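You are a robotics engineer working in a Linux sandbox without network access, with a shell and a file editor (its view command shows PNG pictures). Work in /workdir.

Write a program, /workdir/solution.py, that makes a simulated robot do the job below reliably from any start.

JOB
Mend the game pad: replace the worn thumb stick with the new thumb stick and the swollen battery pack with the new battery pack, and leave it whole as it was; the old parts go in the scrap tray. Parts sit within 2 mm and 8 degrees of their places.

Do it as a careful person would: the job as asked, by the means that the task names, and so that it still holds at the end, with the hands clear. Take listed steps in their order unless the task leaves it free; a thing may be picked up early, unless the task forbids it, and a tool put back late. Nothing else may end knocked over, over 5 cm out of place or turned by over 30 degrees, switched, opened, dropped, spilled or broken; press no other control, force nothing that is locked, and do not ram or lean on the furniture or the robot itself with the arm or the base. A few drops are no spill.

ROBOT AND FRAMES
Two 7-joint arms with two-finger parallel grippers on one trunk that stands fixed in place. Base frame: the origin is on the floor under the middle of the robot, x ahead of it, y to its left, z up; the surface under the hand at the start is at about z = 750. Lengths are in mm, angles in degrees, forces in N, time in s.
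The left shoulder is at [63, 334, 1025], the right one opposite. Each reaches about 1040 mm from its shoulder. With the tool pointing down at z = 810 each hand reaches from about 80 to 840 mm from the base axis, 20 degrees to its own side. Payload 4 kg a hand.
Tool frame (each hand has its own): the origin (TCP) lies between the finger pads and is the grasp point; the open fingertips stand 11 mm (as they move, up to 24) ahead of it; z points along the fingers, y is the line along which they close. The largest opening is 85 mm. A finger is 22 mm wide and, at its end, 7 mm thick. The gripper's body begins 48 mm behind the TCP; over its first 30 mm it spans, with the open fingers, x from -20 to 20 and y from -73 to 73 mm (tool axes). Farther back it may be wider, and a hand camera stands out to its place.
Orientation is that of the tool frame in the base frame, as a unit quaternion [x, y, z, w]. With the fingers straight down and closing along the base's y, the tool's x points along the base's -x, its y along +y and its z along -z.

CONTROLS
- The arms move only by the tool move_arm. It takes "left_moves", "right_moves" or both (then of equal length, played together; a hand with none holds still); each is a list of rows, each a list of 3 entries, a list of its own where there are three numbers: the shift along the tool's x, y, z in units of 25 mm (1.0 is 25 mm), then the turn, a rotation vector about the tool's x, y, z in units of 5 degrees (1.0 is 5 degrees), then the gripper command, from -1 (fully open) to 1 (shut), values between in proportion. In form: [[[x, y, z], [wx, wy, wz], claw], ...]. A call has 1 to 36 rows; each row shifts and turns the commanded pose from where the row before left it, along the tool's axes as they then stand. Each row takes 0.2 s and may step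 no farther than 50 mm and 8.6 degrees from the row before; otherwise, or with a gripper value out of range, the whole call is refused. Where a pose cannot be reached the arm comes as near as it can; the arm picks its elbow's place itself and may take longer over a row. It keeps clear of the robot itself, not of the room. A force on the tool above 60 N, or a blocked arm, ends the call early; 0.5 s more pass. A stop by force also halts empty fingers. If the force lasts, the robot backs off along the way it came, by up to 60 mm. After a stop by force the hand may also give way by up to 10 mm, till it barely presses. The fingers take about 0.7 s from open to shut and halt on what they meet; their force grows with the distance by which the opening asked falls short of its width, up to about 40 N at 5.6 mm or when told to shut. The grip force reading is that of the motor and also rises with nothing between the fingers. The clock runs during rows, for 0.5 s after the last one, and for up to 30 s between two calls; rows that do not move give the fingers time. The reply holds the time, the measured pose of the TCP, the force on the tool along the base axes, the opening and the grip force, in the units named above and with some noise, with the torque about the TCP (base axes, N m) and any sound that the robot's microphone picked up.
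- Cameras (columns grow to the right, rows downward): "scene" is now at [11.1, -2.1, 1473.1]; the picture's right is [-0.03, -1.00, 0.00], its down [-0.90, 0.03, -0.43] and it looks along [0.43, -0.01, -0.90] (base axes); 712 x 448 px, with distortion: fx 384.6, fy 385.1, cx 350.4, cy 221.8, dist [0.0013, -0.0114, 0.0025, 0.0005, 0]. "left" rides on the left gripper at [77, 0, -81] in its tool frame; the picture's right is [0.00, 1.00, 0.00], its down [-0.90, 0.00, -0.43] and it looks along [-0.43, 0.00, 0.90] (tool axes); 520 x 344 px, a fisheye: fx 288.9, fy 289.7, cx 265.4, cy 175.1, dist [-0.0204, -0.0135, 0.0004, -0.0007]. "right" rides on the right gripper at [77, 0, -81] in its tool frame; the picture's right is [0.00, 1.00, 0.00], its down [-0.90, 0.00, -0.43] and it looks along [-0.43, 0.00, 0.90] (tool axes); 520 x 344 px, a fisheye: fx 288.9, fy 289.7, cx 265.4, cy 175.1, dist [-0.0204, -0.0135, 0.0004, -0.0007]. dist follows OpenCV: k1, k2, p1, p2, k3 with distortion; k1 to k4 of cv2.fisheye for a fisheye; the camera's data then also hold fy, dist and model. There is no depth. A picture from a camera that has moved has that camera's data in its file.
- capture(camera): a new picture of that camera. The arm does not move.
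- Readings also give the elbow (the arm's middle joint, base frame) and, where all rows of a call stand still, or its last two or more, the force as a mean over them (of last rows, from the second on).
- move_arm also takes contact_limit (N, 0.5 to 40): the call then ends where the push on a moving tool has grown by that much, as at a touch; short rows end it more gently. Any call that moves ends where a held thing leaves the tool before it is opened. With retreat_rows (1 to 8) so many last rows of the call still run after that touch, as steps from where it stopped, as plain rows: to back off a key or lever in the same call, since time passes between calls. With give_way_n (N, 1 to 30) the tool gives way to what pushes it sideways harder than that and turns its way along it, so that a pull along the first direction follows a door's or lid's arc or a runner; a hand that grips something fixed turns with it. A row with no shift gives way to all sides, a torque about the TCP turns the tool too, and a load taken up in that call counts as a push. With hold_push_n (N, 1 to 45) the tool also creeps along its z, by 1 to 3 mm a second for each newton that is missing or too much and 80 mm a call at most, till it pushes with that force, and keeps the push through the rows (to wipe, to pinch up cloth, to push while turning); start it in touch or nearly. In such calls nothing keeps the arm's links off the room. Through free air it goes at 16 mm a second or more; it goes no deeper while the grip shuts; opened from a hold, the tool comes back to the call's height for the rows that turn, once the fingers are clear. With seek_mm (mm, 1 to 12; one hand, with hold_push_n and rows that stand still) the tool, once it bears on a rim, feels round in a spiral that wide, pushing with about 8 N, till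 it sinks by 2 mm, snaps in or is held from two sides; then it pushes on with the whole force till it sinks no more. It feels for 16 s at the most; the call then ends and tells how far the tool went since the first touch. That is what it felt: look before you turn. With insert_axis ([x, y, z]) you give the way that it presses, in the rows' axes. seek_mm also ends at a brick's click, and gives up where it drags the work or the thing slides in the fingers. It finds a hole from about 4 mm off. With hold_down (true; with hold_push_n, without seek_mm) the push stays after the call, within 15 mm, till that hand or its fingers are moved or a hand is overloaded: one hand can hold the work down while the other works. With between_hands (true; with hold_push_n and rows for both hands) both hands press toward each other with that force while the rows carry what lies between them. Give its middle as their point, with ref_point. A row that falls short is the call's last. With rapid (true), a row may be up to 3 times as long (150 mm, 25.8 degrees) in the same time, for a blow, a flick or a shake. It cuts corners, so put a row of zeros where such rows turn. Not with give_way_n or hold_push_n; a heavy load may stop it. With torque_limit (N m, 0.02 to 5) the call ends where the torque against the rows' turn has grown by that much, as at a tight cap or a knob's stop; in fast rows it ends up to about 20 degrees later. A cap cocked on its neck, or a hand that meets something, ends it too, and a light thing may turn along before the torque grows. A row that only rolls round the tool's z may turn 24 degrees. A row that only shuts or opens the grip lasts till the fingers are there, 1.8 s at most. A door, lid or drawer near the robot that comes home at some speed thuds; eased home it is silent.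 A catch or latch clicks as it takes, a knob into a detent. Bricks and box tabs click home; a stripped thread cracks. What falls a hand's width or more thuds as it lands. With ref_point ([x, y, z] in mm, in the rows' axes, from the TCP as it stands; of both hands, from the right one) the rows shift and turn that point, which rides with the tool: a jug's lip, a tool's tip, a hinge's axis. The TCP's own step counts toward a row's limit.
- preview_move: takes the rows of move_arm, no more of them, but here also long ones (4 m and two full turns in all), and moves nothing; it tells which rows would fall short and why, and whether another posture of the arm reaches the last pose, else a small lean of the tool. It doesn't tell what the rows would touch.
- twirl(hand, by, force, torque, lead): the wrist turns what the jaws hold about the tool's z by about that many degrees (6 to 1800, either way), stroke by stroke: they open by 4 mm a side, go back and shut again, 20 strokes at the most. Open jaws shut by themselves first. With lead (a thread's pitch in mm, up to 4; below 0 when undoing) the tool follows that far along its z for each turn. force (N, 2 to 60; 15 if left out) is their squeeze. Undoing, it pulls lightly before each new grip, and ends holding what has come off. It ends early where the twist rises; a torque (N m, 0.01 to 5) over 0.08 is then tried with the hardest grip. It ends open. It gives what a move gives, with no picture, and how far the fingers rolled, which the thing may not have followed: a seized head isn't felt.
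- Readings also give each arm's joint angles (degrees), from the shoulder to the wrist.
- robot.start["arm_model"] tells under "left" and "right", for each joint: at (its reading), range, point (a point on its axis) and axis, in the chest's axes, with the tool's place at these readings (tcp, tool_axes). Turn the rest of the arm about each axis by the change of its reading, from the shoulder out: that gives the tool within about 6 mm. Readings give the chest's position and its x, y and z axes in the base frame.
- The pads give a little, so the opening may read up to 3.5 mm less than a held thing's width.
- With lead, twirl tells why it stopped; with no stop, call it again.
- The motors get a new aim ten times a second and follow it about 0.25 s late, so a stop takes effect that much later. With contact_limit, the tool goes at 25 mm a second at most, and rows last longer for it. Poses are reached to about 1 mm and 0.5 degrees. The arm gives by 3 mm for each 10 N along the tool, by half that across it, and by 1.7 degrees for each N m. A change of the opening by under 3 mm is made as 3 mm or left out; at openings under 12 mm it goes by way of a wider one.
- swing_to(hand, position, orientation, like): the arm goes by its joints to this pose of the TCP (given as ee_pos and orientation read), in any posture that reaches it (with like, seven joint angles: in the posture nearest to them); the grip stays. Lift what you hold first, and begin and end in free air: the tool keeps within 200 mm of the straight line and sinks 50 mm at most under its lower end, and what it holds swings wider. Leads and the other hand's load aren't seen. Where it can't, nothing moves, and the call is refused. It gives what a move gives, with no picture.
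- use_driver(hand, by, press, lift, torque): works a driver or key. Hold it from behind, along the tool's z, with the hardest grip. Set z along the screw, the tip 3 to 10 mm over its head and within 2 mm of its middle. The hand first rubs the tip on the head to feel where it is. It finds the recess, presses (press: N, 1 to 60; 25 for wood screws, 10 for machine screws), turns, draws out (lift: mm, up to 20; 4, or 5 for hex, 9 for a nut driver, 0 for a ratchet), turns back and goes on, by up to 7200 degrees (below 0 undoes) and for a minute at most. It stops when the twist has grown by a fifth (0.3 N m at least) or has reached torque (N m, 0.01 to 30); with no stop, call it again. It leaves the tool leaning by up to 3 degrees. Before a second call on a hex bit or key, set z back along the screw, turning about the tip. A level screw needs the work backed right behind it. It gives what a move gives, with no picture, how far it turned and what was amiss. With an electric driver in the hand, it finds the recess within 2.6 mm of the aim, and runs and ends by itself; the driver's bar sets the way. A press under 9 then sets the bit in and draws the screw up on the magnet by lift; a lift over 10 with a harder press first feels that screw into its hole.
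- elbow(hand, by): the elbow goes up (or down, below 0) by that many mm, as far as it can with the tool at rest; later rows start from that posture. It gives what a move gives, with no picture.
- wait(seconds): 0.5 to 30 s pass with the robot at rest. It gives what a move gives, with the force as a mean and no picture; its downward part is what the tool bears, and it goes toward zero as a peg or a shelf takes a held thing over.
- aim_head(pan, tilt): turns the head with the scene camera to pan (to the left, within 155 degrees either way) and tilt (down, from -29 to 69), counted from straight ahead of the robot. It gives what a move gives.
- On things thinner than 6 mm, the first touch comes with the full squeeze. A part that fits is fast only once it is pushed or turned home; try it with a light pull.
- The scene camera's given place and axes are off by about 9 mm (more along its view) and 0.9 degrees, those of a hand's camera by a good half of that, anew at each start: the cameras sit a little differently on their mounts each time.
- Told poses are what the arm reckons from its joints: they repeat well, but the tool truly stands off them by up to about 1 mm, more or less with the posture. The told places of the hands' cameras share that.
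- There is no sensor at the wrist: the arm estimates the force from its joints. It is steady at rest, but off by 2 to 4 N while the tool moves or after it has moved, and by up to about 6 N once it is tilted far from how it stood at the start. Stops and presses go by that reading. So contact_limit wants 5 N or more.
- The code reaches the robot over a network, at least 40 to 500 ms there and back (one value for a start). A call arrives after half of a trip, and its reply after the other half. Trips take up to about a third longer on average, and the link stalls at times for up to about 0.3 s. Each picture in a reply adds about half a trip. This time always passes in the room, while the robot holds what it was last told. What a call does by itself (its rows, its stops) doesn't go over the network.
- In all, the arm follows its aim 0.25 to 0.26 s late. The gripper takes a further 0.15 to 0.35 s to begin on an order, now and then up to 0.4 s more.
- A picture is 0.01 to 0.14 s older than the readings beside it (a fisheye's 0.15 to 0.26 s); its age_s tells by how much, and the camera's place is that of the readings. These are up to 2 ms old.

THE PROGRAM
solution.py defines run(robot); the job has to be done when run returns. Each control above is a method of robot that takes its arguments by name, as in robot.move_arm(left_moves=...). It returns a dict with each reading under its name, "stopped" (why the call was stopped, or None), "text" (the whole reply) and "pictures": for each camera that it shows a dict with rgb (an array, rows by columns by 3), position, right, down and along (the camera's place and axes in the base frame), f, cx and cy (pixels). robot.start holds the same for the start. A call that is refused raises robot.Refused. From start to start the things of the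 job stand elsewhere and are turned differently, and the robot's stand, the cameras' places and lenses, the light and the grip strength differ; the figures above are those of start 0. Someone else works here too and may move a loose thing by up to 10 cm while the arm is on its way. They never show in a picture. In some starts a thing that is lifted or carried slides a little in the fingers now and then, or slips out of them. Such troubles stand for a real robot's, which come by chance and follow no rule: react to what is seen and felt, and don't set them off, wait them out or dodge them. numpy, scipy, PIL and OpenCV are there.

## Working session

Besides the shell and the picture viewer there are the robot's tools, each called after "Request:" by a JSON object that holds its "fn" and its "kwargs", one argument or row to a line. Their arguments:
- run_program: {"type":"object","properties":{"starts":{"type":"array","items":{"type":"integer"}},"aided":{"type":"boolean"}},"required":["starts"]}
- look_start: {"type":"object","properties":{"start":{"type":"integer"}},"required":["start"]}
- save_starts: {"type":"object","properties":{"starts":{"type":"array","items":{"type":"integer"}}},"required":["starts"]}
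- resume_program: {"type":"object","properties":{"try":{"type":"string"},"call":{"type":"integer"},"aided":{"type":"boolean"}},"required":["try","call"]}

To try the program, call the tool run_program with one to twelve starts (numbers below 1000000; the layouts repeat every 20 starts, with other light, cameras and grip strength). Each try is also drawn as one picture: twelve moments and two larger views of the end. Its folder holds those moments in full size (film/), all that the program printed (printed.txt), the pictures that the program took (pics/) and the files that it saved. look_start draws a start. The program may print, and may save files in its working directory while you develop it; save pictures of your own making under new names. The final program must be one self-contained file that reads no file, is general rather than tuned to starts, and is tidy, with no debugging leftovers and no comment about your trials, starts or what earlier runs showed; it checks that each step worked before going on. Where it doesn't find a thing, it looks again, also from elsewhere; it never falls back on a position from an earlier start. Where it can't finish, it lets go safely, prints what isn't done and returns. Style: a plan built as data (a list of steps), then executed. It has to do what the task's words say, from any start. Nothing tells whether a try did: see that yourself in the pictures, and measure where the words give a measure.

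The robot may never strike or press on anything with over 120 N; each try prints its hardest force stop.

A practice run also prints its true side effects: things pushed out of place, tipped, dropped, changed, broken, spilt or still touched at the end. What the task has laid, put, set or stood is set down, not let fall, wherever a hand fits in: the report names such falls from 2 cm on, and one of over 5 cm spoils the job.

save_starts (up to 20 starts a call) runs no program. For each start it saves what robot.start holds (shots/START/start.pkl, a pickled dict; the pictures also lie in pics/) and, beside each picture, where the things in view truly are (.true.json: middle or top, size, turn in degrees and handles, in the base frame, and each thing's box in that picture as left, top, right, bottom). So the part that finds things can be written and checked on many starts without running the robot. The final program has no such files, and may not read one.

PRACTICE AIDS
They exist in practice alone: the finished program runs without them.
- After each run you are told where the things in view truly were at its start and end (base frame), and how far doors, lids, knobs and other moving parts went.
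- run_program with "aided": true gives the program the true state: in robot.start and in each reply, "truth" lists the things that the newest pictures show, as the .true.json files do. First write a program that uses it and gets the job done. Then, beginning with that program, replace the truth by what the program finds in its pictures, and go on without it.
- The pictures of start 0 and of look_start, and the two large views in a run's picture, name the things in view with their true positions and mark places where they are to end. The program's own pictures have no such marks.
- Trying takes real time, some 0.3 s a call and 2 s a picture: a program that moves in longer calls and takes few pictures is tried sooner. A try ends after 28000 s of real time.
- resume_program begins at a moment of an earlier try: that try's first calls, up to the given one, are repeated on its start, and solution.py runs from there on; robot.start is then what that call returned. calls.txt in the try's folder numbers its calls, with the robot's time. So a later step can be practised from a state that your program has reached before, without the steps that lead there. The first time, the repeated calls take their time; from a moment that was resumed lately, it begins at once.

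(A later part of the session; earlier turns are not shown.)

```bash
cd /workdir && wc -l dev/p*.py dev/harness.py dev/mock.py && cat dev/p0_head.py dev/p1_geometry.py dev/p2_vision.py
```

```text
   16 dev/p0_head.py
   80 dev/p1_geometry.py
  298 dev/p2_vision.py
  222 dev/p3_things.py
  317 dev/p4_hands.py
  663 dev/p5_job.py
  114 dev/harness.py
  139 dev/mock.py
 1849 total
"""Mend the game pad: a new thumb stick and a new battery pack, the old ones to the scrap tray.

The right hand holds the body down by its ledge while the left pulls the face shell, the
battery clamp and the worn stick out of their push fits. The parts then go in from the
inside out. Things are found by fitting their outlines to the hand cameras' pictures.
"""
from contextlib import suppress
from dataclasses import dataclass
from functools import cached_property, partial
from itertools import islice, product

import cv2
import numpy as np
from numpy.linalg import inv, norm
from scipy.spatial.transform import Rotation

# ---------------------------------------------------------------- geometry


def wrap(angle, period=360.0):
    return (angle + period / 2) % period - period / 2


def ramp(value, start, end):
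    """From 0 at start to 1 at end."""
    return np.clip((value - start) / (end - start), 0, 1)


def frame(position=(0, 0, 0), turn=(0, 0, 0)):
    """A 4x4 pose from a position and a rotation vector in degrees."""
    pose = np.eye(4)
    pose[:3, :3] = cv2.Rodrigues(np.radians(np.asarray(turn, float)))[0]
    pose[:3, 3] = position
    return pose


def level(x=0.0, y=0.0, z=0.0, yaw=0.0):
    return frame((x, y, z), (0, 0, yaw))


def apply(pose, points):
    return np.asarray(points, float) @ pose[:3, :3].T + pose[:3, 3]


def turn_of(pose):
    return Rotation.from_matrix(pose[:3, :3]).as_rotvec(degrees=True)


def yaw_of(pose):
    return float(np.degrees(np.arctan2(-pose[0, 1], pose[1, 1])))


def tilt_of(pose):
    return float(np.degrees(np.arccos(np.clip(pose[2, 2], -1, 1))))


def raised(pose, height):
    return level(z=height) @ pose


def flat(pose, height):
    return level(*pose[:2, 3], height, yaw_of(pose))


def no_lower(pose, height):
    return raised(pose, max(0.0, height - pose[2, 3]))


def angle_between(a, b):
    return float(norm(turn_of(inv(a) @ b)))


def distance(a, b):
    """The level distance between two poses."""
    return float(norm(a[:2, 3] - b[:2, 3]))


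def block(length, width, bottom, top, corner=0.0, bevel=0.0, x=0.0, y=0.0):
    """The points of a convex block with round corners and a round top edge."""
    layers = [(0.0, bottom)] + [
        (bevel * (1 - np.cos(a)), top - bevel * (1 - np.sin(a)))
        for a in np.linspace(0, np.pi / 2, 4 if bevel else 1)]
    points = []
    for inset, z in layers:
        inner = max(corner, inset)
        for quarter, (sx, sy) in enumerate([(1, 1), (-1, 1), (-1, -1), (1, -1)]):
            for a in (quarter + np.linspace(0, 1, 7 if corner else 1)) * np.pi / 2:
                points.append([x + sx * (length / 2 - inner) + (inner - inset) * np.cos(a),
                               y + sy * (width / 2 - inner) + (inner - inset) * np.sin(a), z])
    return np.unique(np.round(points, 4), axis=0)


def disc(diameter, bottom, top, **shape):
    return block(diameter, diameter, bottom, top, corner=diameter / 2, **shape)


# ---------------------------------------------------------------- seeing

HUES = {"teal": (171, 17), "green": (142, 20), "blue": (216, 22),
        "red": (0, 20), "rust": (31, 13), "gold": (48, 26)}
CAMERA = frame((76.9, 0, -81.6), (0, -25.5, 0)) @ level(yaw=90)    # a hand's camera, in its tool frame

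# How far a fit may shift a model along its axes and turn it about them.
LYING = (10, 10, 0, 0, 0, 15)
NEARLY_LYING = (10, 10, 8, 2, 2, 15)


def tip_reach(opening):
    """How far the fingertips stand ahead of the TCP at this opening."""
    return float(np.sqrt(57.15 ** 2 - (opening / 2 - 5) ** 2) - 32.7)


def finger_solids(opening):
    tip, gap = tip_reach(opening), opening / 2
    cuts = [(11.5, gap, gap + 8, tip), (11.5, gap, gap + 16, tip - 37),
            (15, gap, gap + 30, tip - 37), (21, 5, 78, -60)]
    return [np.array([[sx * x, side * y, z] for x, near, far, z in pair
                      for sx in (-1, 1) for y in (near, far)])
            for side in (-1, 1) for pair in (cuts[:2], cuts[2:])]


def sample(image, pixels):
    pixels = np.clip(pixels, -9, 9999).astype(np.float32)
    return cv2.remap(image, pixels[..., 0], pixels[..., 1], cv2.INTER_LINEAR,
                     borderMode=cv2.BORDER_REPLICATE)


def blurred(image, sigma):
    return cv2.GaussianBlur(image, (0, 0), sigma)


def ridges(image, width):
    """What stands out of an image and is narrower than this."""
    return cv2.morphologyEx(image, cv2.MORPH_TOPHAT, np.ones((width, width)))


def likeness(rgb, colour, glare):
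    """How well each pixel fits the named colour, from 0 to about 1."""
    high, low, hue = rgb.max(2), rgb.min(2), cv2.cvtColor(rgb, cv2.COLOR_RGB2HSV)[..., 0]
    tint = (np.minimum(high, glare) - low) / (high + 0.1)

    def hue_near(middle, spread):
        return np.exp(-(wrap(hue - middle) / spread) ** 4)

    def pale():
        return ramp(low, 0.2, 0.36) * ramp(tint, 0.2, 0.12)

    def crinkled():
        return ramp(cv2.blur(np.abs(cv2.Laplacian(blurred(high, 1), -1)), (7, 7)), 0.002, 0.005)

    if colour in HUES:
        return ramp(tint, 0.08, 0.4) * hue_near(*HUES[colour])
    return {"dark": lambda: 1 - high,
            "light": lambda: low,
            "pale": pale,
            "foil": lambda: pale() * (1 + crinkled()) / 2,
            "black": lambda: ramp(high, 0.6, 0.42) * ramp(tint, 0.3, 0.17),
            "beige": lambda: ramp(tint, 0.05, 0.12) * ramp(tint, 0.5, 0.35) * hue_near(48, 24),
            "ink": lambda: ramp(blurred(ridges(low, 7) * hue_near(216, 40), 1.5), 0.02, 0.1)}[colour]()


def hull_of(points):
    """The outline of a convex solid given in camera axes: its corners' numbers and rays."""
    rays = points[:, :2] / np.maximum(points[:, 2:], 1.0)
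    order = cv2.convexHull(rays.astype(np.float32) * 1000, returnPoints=False).ravel()
    return order, rays[order]


def within(hull, points, margin=0.008):
    rays = points[:, :2] / np.maximum(points[:, 2:], 1.0)
    sides = np.roll(hull, -1, axis=0) - hull
    outward = np.c_[sides[:, 1], -sides[:, 0]] / (norm(sides, axis=1, keepdims=True) + 1e-12)
    return (rays @ outward.T - (hull * outward).sum(1)).max(1) < margin


class View:
    """A picture with its camera, white-balanced on the bench top; a hand's has the jaws' opening."""

    def __init__(self, picture, mount, opening=None):
        self.picture, self.opening = picture, opening
        self.told = frame(picture["position"])
        self.told[:3, :3] = np.array([picture[k] for k in ("right", "down", "along")]).T
        self.pose = self.told if mount is None else self.told @ mount
        self.freedom = NEARLY_LYING if mount is None else LYING
        self.tool = None if opening is None else self.told @ inv(CAMERA)
        rgb = np.asarray(picture["rgb"], np.float32)
        some = rgb[::4, ::4].reshape(-1, 3)
        pale = some[some.min(1) >= np.percentile(some.min(1), 60)]
        tinted = pale[pale.max(1) <= max(250, np.percentile(pale.max(1), 10))]
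        white = np.median(tinted, axis=0) + 1
        self.rgb, self.glare = rgb / white, 250 / white.max()
        self.maps = {}

    def colour(self, name):
        if name not in self.maps:
            self.maps[name] = likeness(blurred(self.rgb, 0.7), name, self.glare).astype(np.float32)
        return self.maps[name]

    def pixels(self, points):
        """Where points given in camera axes lie in the picture."""
        lens, k = self.picture, self.picture["dist"]
        x, y, z = np.moveaxis(points, -1, 0)
        if lens["model"] == "fisheye":
            radius = np.hypot(x, y) + 1e-9
            angle = np.minimum(np.arctan2(radius, z), 1.4)
            gain = angle * np.polyval([k[3], k[2], k[1], k[0], 1], angle ** 2) / radius
        else:
            z = np.maximum(z, 1.0)
            gain = np.polyval([k[4], k[1], k[0], 1], np.minimum((x * x + y * y) / z ** 2, 2)) / z
        return np.stack([lens["f"] * gain * x + lens["cx"], lens["fy"] * gain * y + lens["cy"]], -1)

    def shows(self, points, border=4):
        """Which points (camera axes) lie in the picture and clear of the camera's own fingers."""
        pixels = self.pixels(points)
        size = np.array(self.rgb.shape[1::-1])
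        seen = ((pixels > border) & (pixels < size - 1 - border)).all(1)
        seen &= points[:, 2] > 0.52 * norm(points, axis=1)
        if self.tool is not None:
            for finger in finger_solids(self.opening):
                seen &= ~within(hull_of(apply(inv(self.pose) @ self.tool, finger))[1], points)
        return seen

    def look_up(self, image, points):
        """The image's values at a grid of base-frame points, and which of them are in view."""
        local = apply(inv(self.pose), points)
        seen = self.shows(local.reshape(-1, 3), 1).reshape(points.shape[:-1])
        return sample(image, self.pixels(local)), seen


@dataclass
class Solid:
    """A convex piece of a model. It hides the outlines of pieces of its own or a lower layer."""
    points: np.ndarray
    colour: str = ""
    layer: int = 0
    facing: tuple = None


def outline(view, solids, local, spacing=2.5):
    """Points and tangents along the visible outline of each solid; local: model to camera."""
    eye = inv(local)[:3, 3]
    solids = [s for s in solids if s.facing is None
              or np.dot(s.facing, eye - s.points[0]) > 0.3 * norm(eye - s.points[0])]
    hulls = [hull_of(apply(local, s.points)) for s in solids]
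    for solid, (order, _) in zip(solids, hulls):
        if not solid.colour:
            continue
        ring = solid.points[np.r_[order, order[0]]]
        run = np.r_[0, np.cumsum(norm(np.diff(view.pixels(apply(local, ring)), axis=0), axis=1))]
        at = np.arange(0.5, run[-1], max(spacing, run[-1] / 160))
        points = np.stack([np.interp(at, run, axis) for axis in ring.T], 1)
        tangents = np.diff(ring, axis=0)[np.searchsorted(run, at) - 1]
        seen = view.shows(apply(local, points))
        for other, (_, hull) in zip(solids, hulls):
            if other is not solid and other.layer >= solid.layer:
                seen &= ~within(hull, apply(local, points), 0.008 * (other.layer > solid.layer))
        if seen.any():
            yield solid, points[seen], tangents[seen] / norm(tangents[seen], axis=1, keepdims=True)


def outline_pixels(view, local, points, tangents):
    """Where outline points lie in the picture, and their outward normals there."""
    pixels = view.pixels(apply(local, points))
    along = view.pixels(apply(local, points + 0.1 * tangents)) - pixels
    return pixels, np.c_[along[:, 1], -along[:, 0]] / (norm(along, axis=1, keepdims=True) + 1e-9)


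def find_edges(view, solids, local, reach):
    """Seek the picture's edge within reach (pixels) across each outline point.

    Returns the model points, the edges' pixels and normals, and whether each edge is clear.
    """
    found = [(np.zeros((0, 3)), np.zeros((0, 2)), np.zeros((0, 2)), np.zeros(0, bool))]
    wide, near = np.arange(-reach - 1, reach + 1.1, 0.5), np.arange(-2.5, 2.6, 0.5)
    for solid, points, tangents in outline(view, solids, local):
        pixels, normals = outline_pixels(view, local, points, tangents)
        each = np.arange(len(points))
        across = pixels[:, None] + wide[:, None] * normals[:, None]
        if solid.colour == "any":
            profile = sample(view.rgb, across)
            drop = np.tanh(3 * norm(profile[:, :-4] - profile[:, 4:], axis=2)) / 4
        else:
            profile = sample(view.colour(solid.colour), across)
            drop = profile[:, :-4] - profile[:, 4:]
        best = np.argmax(drop * (1 - 0.5 * (wide[2:-2] / reach) ** 2), axis=1)
        pixels = pixels + wide[best + 2, None] * normals
        rgb = sample(view.rgb, pixels[:, None] + near[:, None] * normals[:, None])
        shade = (rgb * (rgb[:, 2] - rgb[:, -3])[:, None]).sum(2)
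        slope = shade[:, :-2] - shade[:, 2:]
        slope = np.maximum(slope - 0.5 * slope.max(1, keepdims=True), 0) + 1e-9
        pixels = pixels + (slope @ near[1:-1] / slope.sum(1))[:, None] * normals
        found.append((points, pixels, normals, drop[each, best] > 0.045))
    return [np.concatenate(column) for column in zip(*found)]


def misses(view, edges, local):
    points, pixels, normals, _ = edges
    return ((view.pixels(apply(local, points)) - pixels) * normals).sum(1)


def solve(errors, clear, guess, spread, scale, rounds=3):
    """Robust Gauss-Newton; each unknown is expected within its spread of zero."""
    guess, spread = np.array(guess, float), np.asarray(spread, float)
    free = np.flatnonzero(spread)
    for _ in range(rounds):
        error = errors(guess)
        slopes = np.stack([(errors(guess + 0.01 * np.eye(len(guess))[i]) - error) / 0.01
                           for i in free], 1)
        weight = clear / (1 + (error / scale) ** 2) ** 2
        prior = 1 / spread[free] ** 2
        guess[free] -= np.linalg.solve(slopes.T * weight @ slopes + np.diag(prior),
                                       slopes.T @ (weight * error) + prior * guess[free])
    return guess


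@dataclass
class Match:
    """A model's pose, how well it agrees with some views (1 at best) and the edges found in each."""
    pose: np.ndarray
    score: float
    edges: list = None


def ranked(matches):
    return sorted(matches, key=lambda match: -match.score)


def fit(views, solids, guess, spread=LYING, reaches=(10, 6, 3, 2)):
    """Fit a model's pose to some views; spread gives its freedom along and about its own axes."""
    starts, change = [inv(view.pose) @ guess for view in views], np.zeros(6)

    def errors(values):
        moved = frame(values[:3], values[3:])
        return np.concatenate([misses(view, found, start @ moved)
                               for view, found, start in zip(views, edges, starts)])

    for reach in (*reaches, None):
        edges = [find_edges(view, solids, start @ frame(change[:3], change[3:]), reach or 3)
                 for view, start in zip(views, starts)]
        clear = np.concatenate([found[3] for found in edges])
        if reach:
            change = solve(errors, clear, change, spread, 0.6 * reach)
    hits = clear & (np.abs(errors(change)) < 1.2)
    return Match(guess @ frame(change[:3], change[3:]), hits.sum() / max(len(hits), 20 * len(views)), edges)


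def grid(pose, length, width, step):
    """Base-frame points over a rectangle in the pose's xy plane."""
    x, y = np.meshgrid(np.arange(-length / 2, length / 2 + 0.1, step),
                       np.arange(-width / 2, width / 2 + 0.1, step))
    return apply(pose, np.stack([x, y, 0 * x], -1))


def mean_over(view, image, pose, length, width):
    """The image's mean over the visible part of a rectangle in the pose's xy plane."""
    values, seen = view.look_up(image, grid(pose, length, width, 1.0))
    return values[seen].sum(0) / max(seen.sum(), 1)


def blobs(view, colour, height, area):
    """Level poses of the patches of a colour that have about this area; x is their long way."""
    above = view.pose[2, 3] - height
    side = min(2.6 * above, 1100)
    step = side / 440
    points = grid(level(*apply(view.pose, (0, 0, 0.8 * above))[:2], height), side, side, step)
    values, seen = view.look_up(view.colour(colour), points)
    mask = (seen & (values > (0.4 if colour in HUES else 0.55))).astype(np.uint8)
    for contour in cv2.findContours(mask, cv2.RETR_LIST, cv2.CHAIN_APPROX_SIMPLE)[0]:
        middle, sides, angle = cv2.minAreaRect(contour)
        if 0.35 * area < (sides[0] + 1) * (sides[1] + 1) * step ** 2 < 3 * area:
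            x, y = points[0, 0, :2] + step * np.array(middle)
            yield level(x, y, height, angle + 90 * (sides[1] > sides[0]))


def bare_bench(view, points, covered):
    """Which of a grid's points are plain bench top, in sight or covered by a thing that can be moved."""
    rgb, seen = view.look_up(blurred(view.rgb, 1.0), points)
    high, low = rgb.max(2), rgb.min(2)
    relief = cv2.morphologyEx(rgb.mean(2), cv2.MORPH_GRADIENT, np.ones((3, 3)))
    plain = (seen & (low > 0.55) & (high - low < 0.14 * high) & (relief < 0.07)).astype(np.uint8)
    labels = cv2.connectedComponents(cv2.morphologyEx(plain, cv2.MORPH_OPEN, np.ones((3, 3))))[1]
    bench = labels == np.bincount(labels[labels > 0], minlength=1).argmax()
    extent = cv2.fillConvexPoly(0 * plain, cv2.convexHull(cv2.findNonZero(bench.astype(np.uint8))), 1)
    return cv2.morphologyEx(extent & (bench | covered), cv2.MORPH_CLOSE, np.ones((5, 5)))


def edge_field(image, faint):
    """Each pixel's edge direction as the cosine and sine of its double; 0 where no edge is sharp."""
    dx, dy = cv2.Sobel(image, cv2.CV_32F, 1, 0), cv2.Sobel(image, cv2.CV_32F, 0, 1)
    xx, yy, xy = (cv2.transform(a * b, np.ones((1, 3))) for a, b in ((dx, dx), (dy, dy), (dx, dy)))
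    sharp = ridges(np.sqrt(xx + yy), 5) ** 2
    return np.dstack([xx - yy, 2 * xy]) * (sharp / (sharp + faint ** 2) / (xx + yy + 1e-6))[..., None]
```

```bash
cd /workdir && cat dev/p3_things.py
```

```text
# ---------------------------------------------------------------- the things

BENCH_HEIGHT = 750.0    # nominal; measured when a hand's camera is calibrated
BOARD = 13.0            # height of the circuit board and of the ledges over the body's foot
LEDGE_X = 80.0          # where the holding fingertip bears on the body
TRAY_FLOOR = 4.0
UP = (0, 0, 1)


@dataclass(eq=False)
class Thing:
    """A thing's frame has its origin in the middle of its foot; the fingers close along its y."""
    name: str
    size: tuple
    colour: str                 # by which it stands out on the bench, if it does
    solids: list
    symmetry: float = 180.0     # the turn after which its outline is the same
    seat_x: float = 0.0         # its place along the body
    push: float = 0.0           # the force that drives it home; 0 if it lies loose
    paints: tuple = ()          # the colours of its solids of layer 0 and of layer 1
    details: tuple = ()         # further solids, too faint or too seldom seen for an outline fit
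    most_tilt: float = 180.0    # after a fall
    sure_score: float = 0.3     # of a match that nothing else on the bench reaches

    @property
    def seat(self):
        return level(self.seat_x, 0, BOARD)

    @property
    def seat_symmetry(self):
        """Only the sticks may go in turned; the rest goes in the way round that it was."""
        return 90 if self.symmetry == 90 else 360

    @cached_property
    def corners(self):
        return block(*self.size[:2], 0, self.size[2])

    @cached_property
    def points(self):
        return np.concatenate([solid.points for solid in (*self.solids, *self.details)])

    def middle(self, pose):
        return apply(pose, (0, 0, self.size[2] / 2))

    def turns(self, tilt_step, step):
        """The ways that it can be turned."""
        for tilt in np.arange(0, self.most_tilt + 1, tilt_step):
            count = max(1, round(360 / step * np.sin(np.radians(tilt))))
            for way, spin in product(np.arange(count) * 360 / count, np.arange(0, self.symmetry, step)):
                yield level(yaw=way) @ frame(turn=(0, tilt, 0)) @ level(yaw=spin)


def stick_solids(colour, contacts):
    solids = [Solid(block(21.8, 21.8, 0, 10.4), colour), Solid(disc(6, 11, 21)),
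              Solid(disc(16, 20, 26.7, bevel=1), colour)]
    for side in (level(yaw=yaw) for yaw in range(0, 360, 90)):
        solids.append(Solid(apply(side, block(0, 10.3, 2.2, 9.2, x=11.1)), contacts, 1, side[:3, 0]))
    return solids


def socket_solids(x, length, width):
    return [Solid(wall, "dark", 1) for way in (-0.5, 0.5) for wall in (
        block(1.4, width + 1.4, BOARD, 15.3, x=x + way * length),
        block(length + 1.4, 1.4, BOARD, 15.3, x=x, y=way * width))]


BUTTONS = [(58, 0), (47, 11), (47, -11), (36, 0)]
BODY = Thing("game pad body", (176, 58, 18), "green", [
    Solid(np.r_[block(176, 58, 6, BOARD, 20, 2.2), block(176, 58, -6, 0, 20, 2.7) * [1, 1, -1]], "dark"),
    Solid(block(132, 54, BOARD, 15.7), "dark"),
    *[Solid(disc(7.4, 13.2, 13.2, x=x, y=y), "gold", 1) for x, y in BUTTONS[:3]],
    *socket_solids(-41, 24.3, 24.3), *socket_solids(12, 46.3, 30.3)], symmetry=360)
SHELL = Thing("face shell", (136, 58, 17), "teal", [
    Solid(block(136, 58, 0, 15.5, 3.2, 1.9), "teal"),
    *[Solid(disc(8.8, 15.5, 17, bevel=0.8, x=x, y=y), "light", 1) for x, y in BUTTONS],
    *[Solid(block(10, 4, 15.4, 15.5, x=x, y=-13), "dark", 2) for x in (-8, 8)]],
    symmetry=360, push=30, paints=("teal", "pale"), most_tilt=45)
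CLAMP = Thing(
    "battery clamp", (14, 35.6, 11), "", [Solid(block(13.8, 35.4, 10.5, 10.9), "any")],
    seat_x=12, push=30, paints=("pale",), sure_score=0.42,
    details=[Solid(block(13.8, 1.4, 0, 10.9, y=y), "any") for y in (-17, 17)])
WORN_STICK = Thing(
    "worn thumb stick", (22, 22, 27), "", stick_solids("any", "rust"),
    symmetry=90, seat_x=-41, push=30, paints=("beige", "rust"),
    details=[Solid(disc(15, 10.4, 12)), Solid(disc(9, 26.8, 26.8), facing=UP)])
NEW_STICK = Thing(
    "new thumb stick", (22, 22, 27), "dark", stick_solids("dark", "light"),
    symmetry=90, seat_x=-41, push=30, paints=("black", "pale"))
SWOLLEN_PACK = Thing(
    "swollen battery pack", (44, 28, 9), "",
    [Solid(np.r_[block(43.4, 27.4, 6, 9.2, 3, 2), block(38, 22, 0, 0)], "any"),
     Solid(disc(9, 9.6, 9.6, x=11.3, y=-5), "rust", 1, UP)],
    symmetry=360, seat_x=12, paints=("foil", "rust"))
NEW_PACK = Thing(
    "new battery pack", (44, 28, 9), "blue", [Solid(block(43.7, 27.8, 0, 9.1, 1, 0.8), "blue")],
    seat_x=12, paints=("blue", "ink"), details=[Solid(block(16, 4, 9.1, 9.1, y=y), "ink", 1, UP) for y in (-5, 5)])
TRAY = Thing("scrap tray", (125, 100, 28), "red",
             [Solid(np.r_[block(125, 100, 25, 28, 10, 1.5), block(119, 94, 0, 0, 10)], "red")])


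def moved(solids, pose, layer=0, outlined=True):
    """Solids at a pose, as part of a larger model."""
    return [Solid(apply(pose, s.points), s.colour if outlined else "", s.layer + layer,
                  None if s.facing is None else pose[:3, :3] @ s.facing) for s in solids]


def pad_solids(seated):
    """The model of the pad with these parts in it."""
    if SHELL in seated:
        cap = Solid(disc(17, 30, 40, x=NEW_STICK.seat_x), layer=5)
        return BODY.solids[:1] + moved(SHELL.solids, SHELL.seat, 2) + [cap]
    return BODY.solids + [s for part in seated for s in moved(part.solids, part.seat, 2, False)]


def read_label(view, pose):
    """The pack's pose, turned so that its label reads along x; the upper line is the longer."""
    ink = [sum(mean_over(view, view.colour("light"), pose @ level(x, y, 9), 7, 5) for x in (-13, 13))
           for y in (5.5, -5.5)]
    return pose if ink[0] >= ink[1] else pose @ level(yaw=180)


def looks_like(view, part, pose):
    """Whether the middle of a part's top has its colour."""
    length, width, tall = part.size
    return mean_over(view, view.colour(part.paints[0]), pose @ level(z=tall), length / 2, width / 2) > 0.35


def sits_at(view, part, seat):
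    """Whether a part shows in its seat. The black stick has no outline in its black socket."""
    if part is NEW_STICK:
        return looks_like(view, part, seat)
    match = fit([view], part.solids, seat, LYING, (6, 3, 2))
    return match.score > 0.55 and distance(match.pose, seat) < 1.6 and angle_between(match.pose, seat) < 4


def detect(view, thing, height, solids=None, colour=None, hints=()):
    """All fair matches of a thing that stands at this height in the view, the best first."""
    length, width, tall = thing.size
    colour = colour or thing.colour
    guesses = blobs(view, colour, height + tall / 2, min(length, 136) * width) if colour else ()
    turns = {90: (0, 30, 60), 180: (0,), 360: (0, 180)}[thing.symmetry]
    matches = []
    for guess in (*hints, *guesses):
        guess = flat(guess, height)
        scale = np.clip(150 / norm(guess[:3, 3] - view.pose[:3, 3]), 0.25, 1)
        reaches = [max(2, round(scale * reach)) for reach in ((14, 10, 6, 3, 2) if colour else (5, 3, 2))]
        matches += ranked(fit([view], solids or thing.solids, guess @ level(yaw=turn), view.freedom, reaches)
                          for turn in turns)[:1]
    return ranked(m for m in matches if m.score > 0.5 and (colour in HUES or looks_like(view, thing, m.pose)))


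class Cube:
    """A space within reach of a point, made ready for trying a part's poses against some views.

    Each view is laid out on the level plane through the point, in cells so many of which span the
    part. top_near(points, margin) gives the heights of what else is there.
    """

    def __init__(self, views, part, top_near, middle, reach, cells):
        self.part, self.middle, self.cell = part, np.array(middle, float), norm(part.size) / cells
        self.size, steps = int(1.15 * cells) + 4, int(reach / self.cell)
        square = grid(level(), 2 * steps * self.cell, 2 * steps * self.cell, self.cell)
        self.under, self.beside = (top_near(square + middle, margin) for margin in (-2, norm(part.size) / 2))
        heights = np.arange(max(-reach, BENCH_HEIGHT + 4 - middle[2]), reach, self.cell)
        self.shifts = square + heights[:, None, None, None] * UP
        side = (self.size - 1 + 2 * steps) * self.cell
        plane, self.sights = grid(level(*middle), side, side, self.cell), []
        for view in views:
            eye = view.pose[:3, 3] - middle
            blur = max(0.6, 0.5 * self.cell * view.picture["f"] / norm(eye))
            rgb, seen = view.look_up(blurred(np.sqrt(view.rgb), blur), plane)
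            own, *marks = (view.look_up(view.colour(paint), plane)[0] for paint in part.paints)
            image = np.dstack([edge_field(rgb, 0.1), own - 1, *marks]) * seen[..., None]
            self.sights.append((eye, image, self.cast(self.shifts, eye).reshape(len(heights), -1, 2) + steps))

    def cast(self, points, eye):
        """The cells of the plane, counted from its middle, against which the eye sees these points."""
        return (eye[:2] + (points[..., :2] - eye[:2]) * eye[2] / (eye[2] - points[..., 2:])) / self.cell

    def sketch(self, pose, eye):
        """The part's edges and paints as the eye would see them, weighted so that a full match makes 1."""
        image = np.zeros((self.size, self.size, 3), np.uint8)
        pieces = [(solid, apply(pose, solid.points)) for solid in (*self.part.solids, *self.part.details)]
        pieces.sort(key=lambda piece: (piece[0].layer, -norm(piece[1].mean(0) - eye)))
        for number, (solid, points) in enumerate(pieces):
            if solid.facing is None or pose[:3, :3] @ solid.facing @ (eye - points[0]) > 0.15 * norm(eye):
                corners = cv2.convexHull(np.int32(16 * self.cast(points, eye) + 8 * (self.size - 1)))
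                paints = [255 * bool(solid.colour and solid.layer == layer) for layer in (0, 1)]
                cv2.fillConvexPoly(image, corners, [60 + 60 * (number % 4), *paints], cv2.LINE_AA, 4)
        image = image.astype(np.float32) / 255
        edges, own, marks = edge_field(image, 1.2), image[..., 1], image[..., 2] * 40 / self.size
        whole = np.hypot(edges[..., 0], edges[..., 1]).sum() + marks.sum()
        return np.dstack([edges / whole, 0.7 * own / own.sum(), marks / whole][:1 + len(self.part.paints)])

    def match(self, turn):
        """The best place for the part so turned, where it rests on something; a low one is likelier."""
        pose = frame(-self.part.middle(turn)) @ turn
        scores = np.mean([sample(cv2.matchTemplate(image, self.sketch(pose, eye), cv2.TM_CCORR), cells)
                          for eye, image, cells in self.sights], axis=0).reshape(self.shifts.shape[:3])
        heights = self.middle[2] + self.shifts[:, :1, :1, 2]
        feet = heights + apply(pose, self.part.points)[:, 2].min()
        rests = (heights > self.under - 3) & (BENCH_HEIGHT - self.cell < feet) & (feet < self.beside + self.cell)
        scores = np.where(rests, scores - 0.004 * (heights - BENCH_HEIGHT), -1)
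        best = np.unravel_index(scores.argmax(), scores.shape)
        return Match(frame(self.middle + self.shifts[best]) @ pose, scores[best])

    def refine(self, turn, steps):
        best = self.match(turn)
        for step, axis, way in product(steps, np.eye(3)[::-1], (-1, 1)):
            best = ranked([best, self.match(frame(turn=way * step * axis) @ best.pose)])[0]
        return best


def match_anyhow(views, part, top_near, point):
    """The best matches of a part that lies near a point, turned in any way."""
    matches = ranked(map(Cube(views, part, top_near, point, 40, 22).match, part.turns(22.5, 22.5)))
    for count, cells, steps in ((24, 36, (10, 6)), (5, 56, (10, 6, 4, 2))):
        matches = ranked(Cube(views, part, top_near, part.middle(match.pose), 0.15 * norm(part.size), cells)
                         .refine(match.pose, steps) for match in matches[:count])
    return matches
```

```bash
cd /workdir && cat dev/p4_hands.py
```

```text
# ---------------------------------------------------------------- the arms

DOWN = frame(turn=(0, 180, 0))
UPPER_ARM, FOREARM, WRIST_TO_TCP = 420.8, 314.4, 309.5
WRIST_REACH = (253, 722)
TRAVEL_HEIGHT = 170     # of an empty hand's TCP over the bench
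HOVER_HEIGHT = 115      # the same, for short ways between the things of the job
WIDE_OPEN = 85
JAW_ROOM = 12           # how much wider than a part the jaws are as they go round it
TIP_HEIGHT = 4          # of the fingertips over a gripped part's foot, clear of the sockets' walls
BENCH_LEANS = (-25, 58)     # how far the tool may lean close over the bench
CAMERA_CORNERS = [(x, y, -62) for x in (60, 100) for y in (-22, 22)]
TOUCH = 7               # N


class Trouble(Exception):
    """A step did not work out."""
    tries = 1       # how many of the step's tries this uses up


class Lost(Trouble):
    tries = 4


class Moved(Trouble):
    def __init__(self, thing):
        super().__init__(f"the {thing.name} is not where it was")
        self.thing = thing


@dataclass
class Grip:
    """A way to take a part: across this width, turned about its upright, leaning away from the
    camera's side, shifted to the camera's side and deeper than usual."""
    width: float
    turn: float = 0.0
    lean: float = 0.0
    shift: float = 0.0
    depth: float = 0.0

    @property
    def tool(self):
        """The tool's pose in the part's frame."""
        return (level(z=TIP_HEIGHT + 1, yaw=self.turn) @ frame(turn=(0, self.lean, 0)) @ DOWN
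                @ level(self.shift, 0, 1 + self.depth - tip_reach(self.width)))

    @property
    def righting_lean(self):
        """The lean of the tool that brings the part nearest to upright."""
        middle = np.mean(BENCH_LEANS)
        return float(np.clip(wrap(self.lean - middle) + middle, *BENCH_LEANS))

    def is_square(self, part):
        return self.width == part.size[1] and not (self.lean or self.shift or self.depth)

    def footing(self, part, lean):
        """In the frame of the tool so leaning, the level frame under the part; and how far the
        fingertips reach below that."""
        upright = level(yaw=self.turn) @ frame(turn=(0, lean, 0)) @ DOWN
        points = apply(upright @ inv(self.tool), part.points)
        tips = apply(upright, [(x, 0, tip_reach(self.width)) for x in (-11, 11)])
        foot = points[:, 2].min()
        return inv(upright) @ level(*points.mean(0)[:2], foot), max(0.0, foot - tips[:, 2].min())

    def contact(self, part):
        """The area on which each finger bears."""
        along = part.size[0] + part.size[1] - self.width
        side = grid(level(z=5, yaw=self.turn) @ frame(turn=(90, 0, 0)), along - 1, 9, 1)
        x, _, z = apply(inv(self.tool), side).T
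        return np.sum((abs(x) < 11) & (z < tip_reach(self.width)))

    def hand_points(self):
        """Points of the open hand and of the fingers' way as they shut, in the tool's frame."""
        opening = self.width + JAW_ROOM
        fingers = [grid(level(0, side * (opening / 2 + 3), tip_reach(self.width) - back), 22, 12, 2)
                   for side in (-1, 1) for back in (0, 15)]
        return np.concatenate([np.reshape(fingers, (-1, 3)), *finger_solids(opening), CAMERA_CORNERS])


class Link:
    """The robot, its latest readings and the sounds heard since they were last cleared."""

    def __init__(self, robot):
        self.robot, self.readings, self.sounds = robot, robot.start, ""

    @property
    def snapped(self):
        """Whether a push fit has snapped home and not popped out since."""
        return self.sounds.rfind("snap") > self.sounds.rfind("pop")

    def call(self, control, **arguments):
        try:
            reply = getattr(self.robot, control)(**arguments)
        except self.robot.Refused as refusal:
            raise Trouble(f"{control} was refused: {refusal}") from refusal
        self.readings = {**self.readings, **reply}
        self.sounds += "".join(line for line in reply["text"].splitlines() if line.startswith("heard"))
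        return reply


class Hand:
    """One arm with its gripper and camera. aim follows the pose that the robot was told."""

    def __init__(self, link, side):
        self.link, self.side = link, side
        self.sign = 1 if side == "left" else -1
        start = link.robot.start
        self.shoulder = np.add(start["chest position"], start["arm_model"][side]["point"][1])
        self.joint_ranges = np.array(start["arm_model"][side]["range"])
        self.offsets, self.offset_weights = np.zeros(6), np.diag([0.1] * 3 + [0.3] * 3)
        self.check_offsets(start["pictures"][side])
        self.aim, self.aim_checks, self.jaws = self.pose, 3, WIDE_OPEN
        self.mount, self.jaw_middle, self.cramped = None, 0.0, False
        self.load, self.grip, self.held = None, None, None

    def read(self, name):
        return np.array(self.link.readings[f"{self.side}_{name}"], float)

    @property
    def pose(self):
        turn = Rotation.from_quat(self.read("orientation")).as_rotvec(degrees=True)
        return frame(self.read("ee_pos") + self.offsets[:3], turn) @ frame(self.offsets[3:])

    @property
    def opening(self):
        return float(self.read("gripper_width"))

    def wrist(self, pose):
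        return apply(pose, (0, 0, -WRIST_TO_TCP)) - self.shoulder

    def reaches(self, pose, margin=0):
        wrist = self.wrist(pose)
        x, y, _ = wrist + self.shoulder
        clear_of_robot = x > np.interp(self.sign * y, (-280, -150, 150, 330), (270, 150, 150, 0))
        return clear_of_robot and WRIST_REACH[0] + margin < norm(wrist) < WRIST_REACH[1] - margin

    def reaches_from_above(self, pose):
        return self.reaches(pose) and self.reaches(no_lower(pose, BENCH_HEIGHT + TRAVEL_HEIGHT))

    def twist(self, pose):
        """The last joint's angle if the elbow is upright; with the elbow out it may pass 180."""
        x, y, _ = self.wrist(pose)
        return wrap(self.sign * (np.degrees(np.arctan2(y, x)) - yaw_of(pose)) + 152) + 28

    def yaw_for(self, point, twist):
        """The tool's yaw that gives this twist over a point."""
        x, y, _ = point - self.shoulder
        return np.degrees(np.arctan2(y, x)) + 180 - self.sign * twist

    def last_joint(self, goal):
        """The last joint's angle at a goal, with the elbow as it stands."""
        return wrap(self.read("joint angles")[6] + self.twist(goal) - self.twist(self.aim))

    def turn_to(self, goal):
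        """The turn about the upright to a goal's yaw, the way round that the last joint allows."""
        about = self.sign * (self.last_joint(self.aim) - self.last_joint(goal))
        return about + wrap(yaw_of(goal) - yaw_of(self.aim) - about)

    def joints(self, pose, swivel):
        """The joint angles for a pose with the elbow swung outward by so many degrees."""
        wrist = self.wrist(pose)
        span = norm(wrist)
        line = wrist / span
        along = np.clip((UPPER_ARM ** 2 - FOREARM ** 2 + span ** 2) / (2 * span * UPPER_ARM), -1, 1)
        up = np.array([0, 0, 1.0]) - line[2] * line
        up = apply(frame(turn=-self.sign * swivel * line), up / norm(up))
        upper = along * line + np.sqrt(1 - along ** 2) * up
        angles, turned = [], Rotation.identity()
        for limb in (upper, wrist - UPPER_ARM * upper):
            x, y, z = turned.inv().apply(limb)
            angles += [np.arctan2(y, x), np.arctan2(np.hypot(x, y), z)]
            turned = turned * Rotation.from_euler("ZY", angles[-2:])
        angles += list((turned.inv() * Rotation.from_matrix(pose[:3, :3] * [-1, -1, 1])).as_euler("ZYZ"))
        if abs(angles[2]) > np.pi / 2 and swivel == 0:
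            angles[:3] = angles[0] + np.pi, -angles[1], angles[2] + np.pi
        return wrap(np.degrees(angles)) * [-self.sign, 1, self.sign, 1, self.sign, 1, self.sign]

    def posture(self, pose):
        return self.joints(pose, 0 if self.twist(pose) < 140 else 10 + (self.twist(pose) - 140) / 3)

    def bends_to(self, pose):
        angles = self.posture(pose)
        return all(self.joint_ranges[:, 0] + 8 < angles) and all(angles < self.joint_ranges[:, 1] - 8)

    def move(self, *path, step=30.0, settle=0, **options):
        """Go straight from pose to pose, step mm a row. Returns why it stopped, if it did."""
        rows, poses, claw = [], [self.aim], float(np.clip(1 - 2 * self.jaws / WIDE_OPEN, -1, 1))
        for goal in path:
            shift, turn = goal[:3, 3] - poses[-1][:3, 3], turn_of(inv(poses[-1]) @ goal)
            count = max(1, int(np.ceil(max(norm(shift) / step, norm(turn) / 8))))
            for _ in range(count):
                local = poses[-1][:3, :3].T @ shift / count
                rows.append([(local / 25).tolist(), (turn / count / 5).tolist(), claw])
                poses.append(poses[-1] @ frame(local, turn / count))
        rows += [[[0, 0, 0], [0, 0, 0], claw]] * settle
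        for first in range(0, len(rows), 36):
            reply = self.link.call("move_arm", **{f"{self.side}_moves": rows[first:first + 36]}, **options)
            self.aim = poses[min(first + 36, len(poses) - 1)].copy()
            if reply["stopped"] or "hold_push_n" in options:
                self.aim[2, 3], self.aim_checks = self.pose[2, 3], 0
                if distance(self.aim, self.pose) > 1.5 or angle_between(self.aim, self.pose) > 1.5:
                    self.aim = self.pose
                return reply["stopped"]
            if "out of reach" in reply["text"]:
                self.aim, self.aim_checks, self.cramped = self.pose, 0, True
                raise Trouble(f"the {self.side} arm fell short of its aim")
        if settle and path:
            self.check_aim()
        return None

    def check_aim(self):
        """At rest in free air the measured pose scatters about the one told; average it in."""
        self.aim_checks = min(self.aim_checks + 1, 4)
        error = inv(self.aim) @ self.pose
        share = 1 if norm(error[:3, 3]) > 2.5 else 1 / self.aim_checks
        self.aim = self.aim @ frame(share * error[:3, 3], share * turn_of(error))

    def check_offsets(self, picture):
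        """The TCP's reading and the camera's differ by small constants in base and tool axes."""
        slopes = np.c_[np.eye(3), self.pose[:3, :3]]
        error = picture["position"] - (self.pose @ CAMERA)[:3, 3]
        self.offset_weights += slopes.T @ slopes
        self.offsets += np.linalg.solve(self.offset_weights, slopes.T @ error)

    def glide(self, *path, step=30.0):
        """A move that is not meant to touch anything."""
        stopped = self.move(*path, step=step, settle=2)
        if self.load:
            self.check_load()
        if stopped:
            raise Trouble(f"the {self.side} hand was stopped: {stopped}")

    def lower(self, goal, beyond=0.0, slack=2.0, step=5.0):
        """Go gently to the first touch, or so far beyond the goal; returns the height over the goal.

        A touch more than slack over the goal is tried a second time.
        """
        for _ in range(2):
            self.move(raised(goal, -beyond), step=step, contact_limit=TOUCH)
            height = self.pose[2, 3] - goal[2, 3]
            if height < slack or (self.load and self.opening < 3):
                break
        return height

    def rise(self, height, step=30.0):
        """Go straight up to this height of the TCP, also out of a push."""
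        for _ in range(3):
            if self.pose[2, 3] > height - 8:
                return
            self.move(raised(self.aim, height - self.pose[2, 3]), step=step, settle=2)

    def swing(self, goal):
        self.link.call("swing_to", hand=self.side, position=goal[:3, 3].tolist(),
                       orientation=Rotation.from_matrix(goal[:3, :3]).as_quat().tolist(),
                       like=self.posture(goal).tolist())
        self.aim, self.aim_checks, self.cramped = self.pose, 0, False

    def travel(self, goal):
        """Take the empty hand to a pose in free air, over whatever lies between."""
        if (self.cramped or distance(self.aim, goal) > 280 or abs(self.last_joint(goal)) > 168
                or max(angle_between(self.aim, goal), abs(self.turn_to(goal))) > 40):
            with suppress(Trouble):
                self.rise(BENCH_HEIGHT + TRAVEL_HEIGHT)
            with suppress(Trouble):
                self.swing(no_lower(goal, BENCH_HEIGHT + TRAVEL_HEIGHT))
        clear = BENCH_HEIGHT + HOVER_HEIGHT
        start, end = no_lower(self.aim, clear), no_lower(goal, clear)
        turn = self.turn_to(goal)
        halfway = [level(*(start + end)[:3, 3] / 2, yaw_of(start) + turn / 2) @ DOWN] if abs(turn) > 90 else []
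        self.glide(start, *halfway, end, goal)

    def rest(self):
        place = level(self.shoulder[0] + 250, self.shoulder[1] + 170 * self.sign, BENCH_HEIGHT + 260,
                      -90 * self.sign) @ DOWN
        if distance(self.pose, place) > 20:
            self.travel(place)

    def set_jaws(self, opening):
        """Open or shut at rest; a width merely assigned to jaws is reached during the next move."""
        self.jaws = opening
        self.move(settle=3)

    def press(self, force, **options):
        """Push down with this force; the arm gives outward under it, so aim a little inward."""
        x, y, _ = self.wrist(self.aim)
        way = np.array([-0.2 * x, -0.2 * y, -np.hypot(x, y)])
        self.move(settle=8, hold_push_n=force, insert_axis=(way / norm(way) @ self.aim[:3, :3]).tolist(), **options)

    def holds(self):
        return abs(self.opening - self.grip.width + 1) < 3

    def check_load(self):
        if not self.holds():
            raise Trouble(f"the {self.load.name} has slipped")

    def follow_load(self, view):
        """Note how far the load has slid down the fingers; tells whether it is still well held."""
        match = fit([view], self.load.solids, view.tool @ self.held, (0, 0.3, 5, 0, 0, 1), (8, 4, 2))
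        slide = (inv(view.tool) @ match.pose)[2, 3] - self.held[2, 3]
        if match.score < 0.45 or abs(slide) > 3.5:
            return False
        self.held = raised(self.held, max(slide, 0))
        return True

    def look(self):
        picture = self.link.call("capture", camera=self.side)["pictures"][self.side]
        self.check_offsets(picture)
        return View(picture, self.mount, self.opening)

    def look_from(self, place):
        self.travel(place)
        return self.look()

    def viewpoint(self, point, yaw, away, tilt=0):
        """The tool pose whose camera looks at a point from so far away."""
        return (level(*point[:3], yaw) @ DOWN @ frame(turn=(0, tilt, 0))
                @ frame(-away * CAMERA[:3, 2] - CAMERA[:3, 3]))
```

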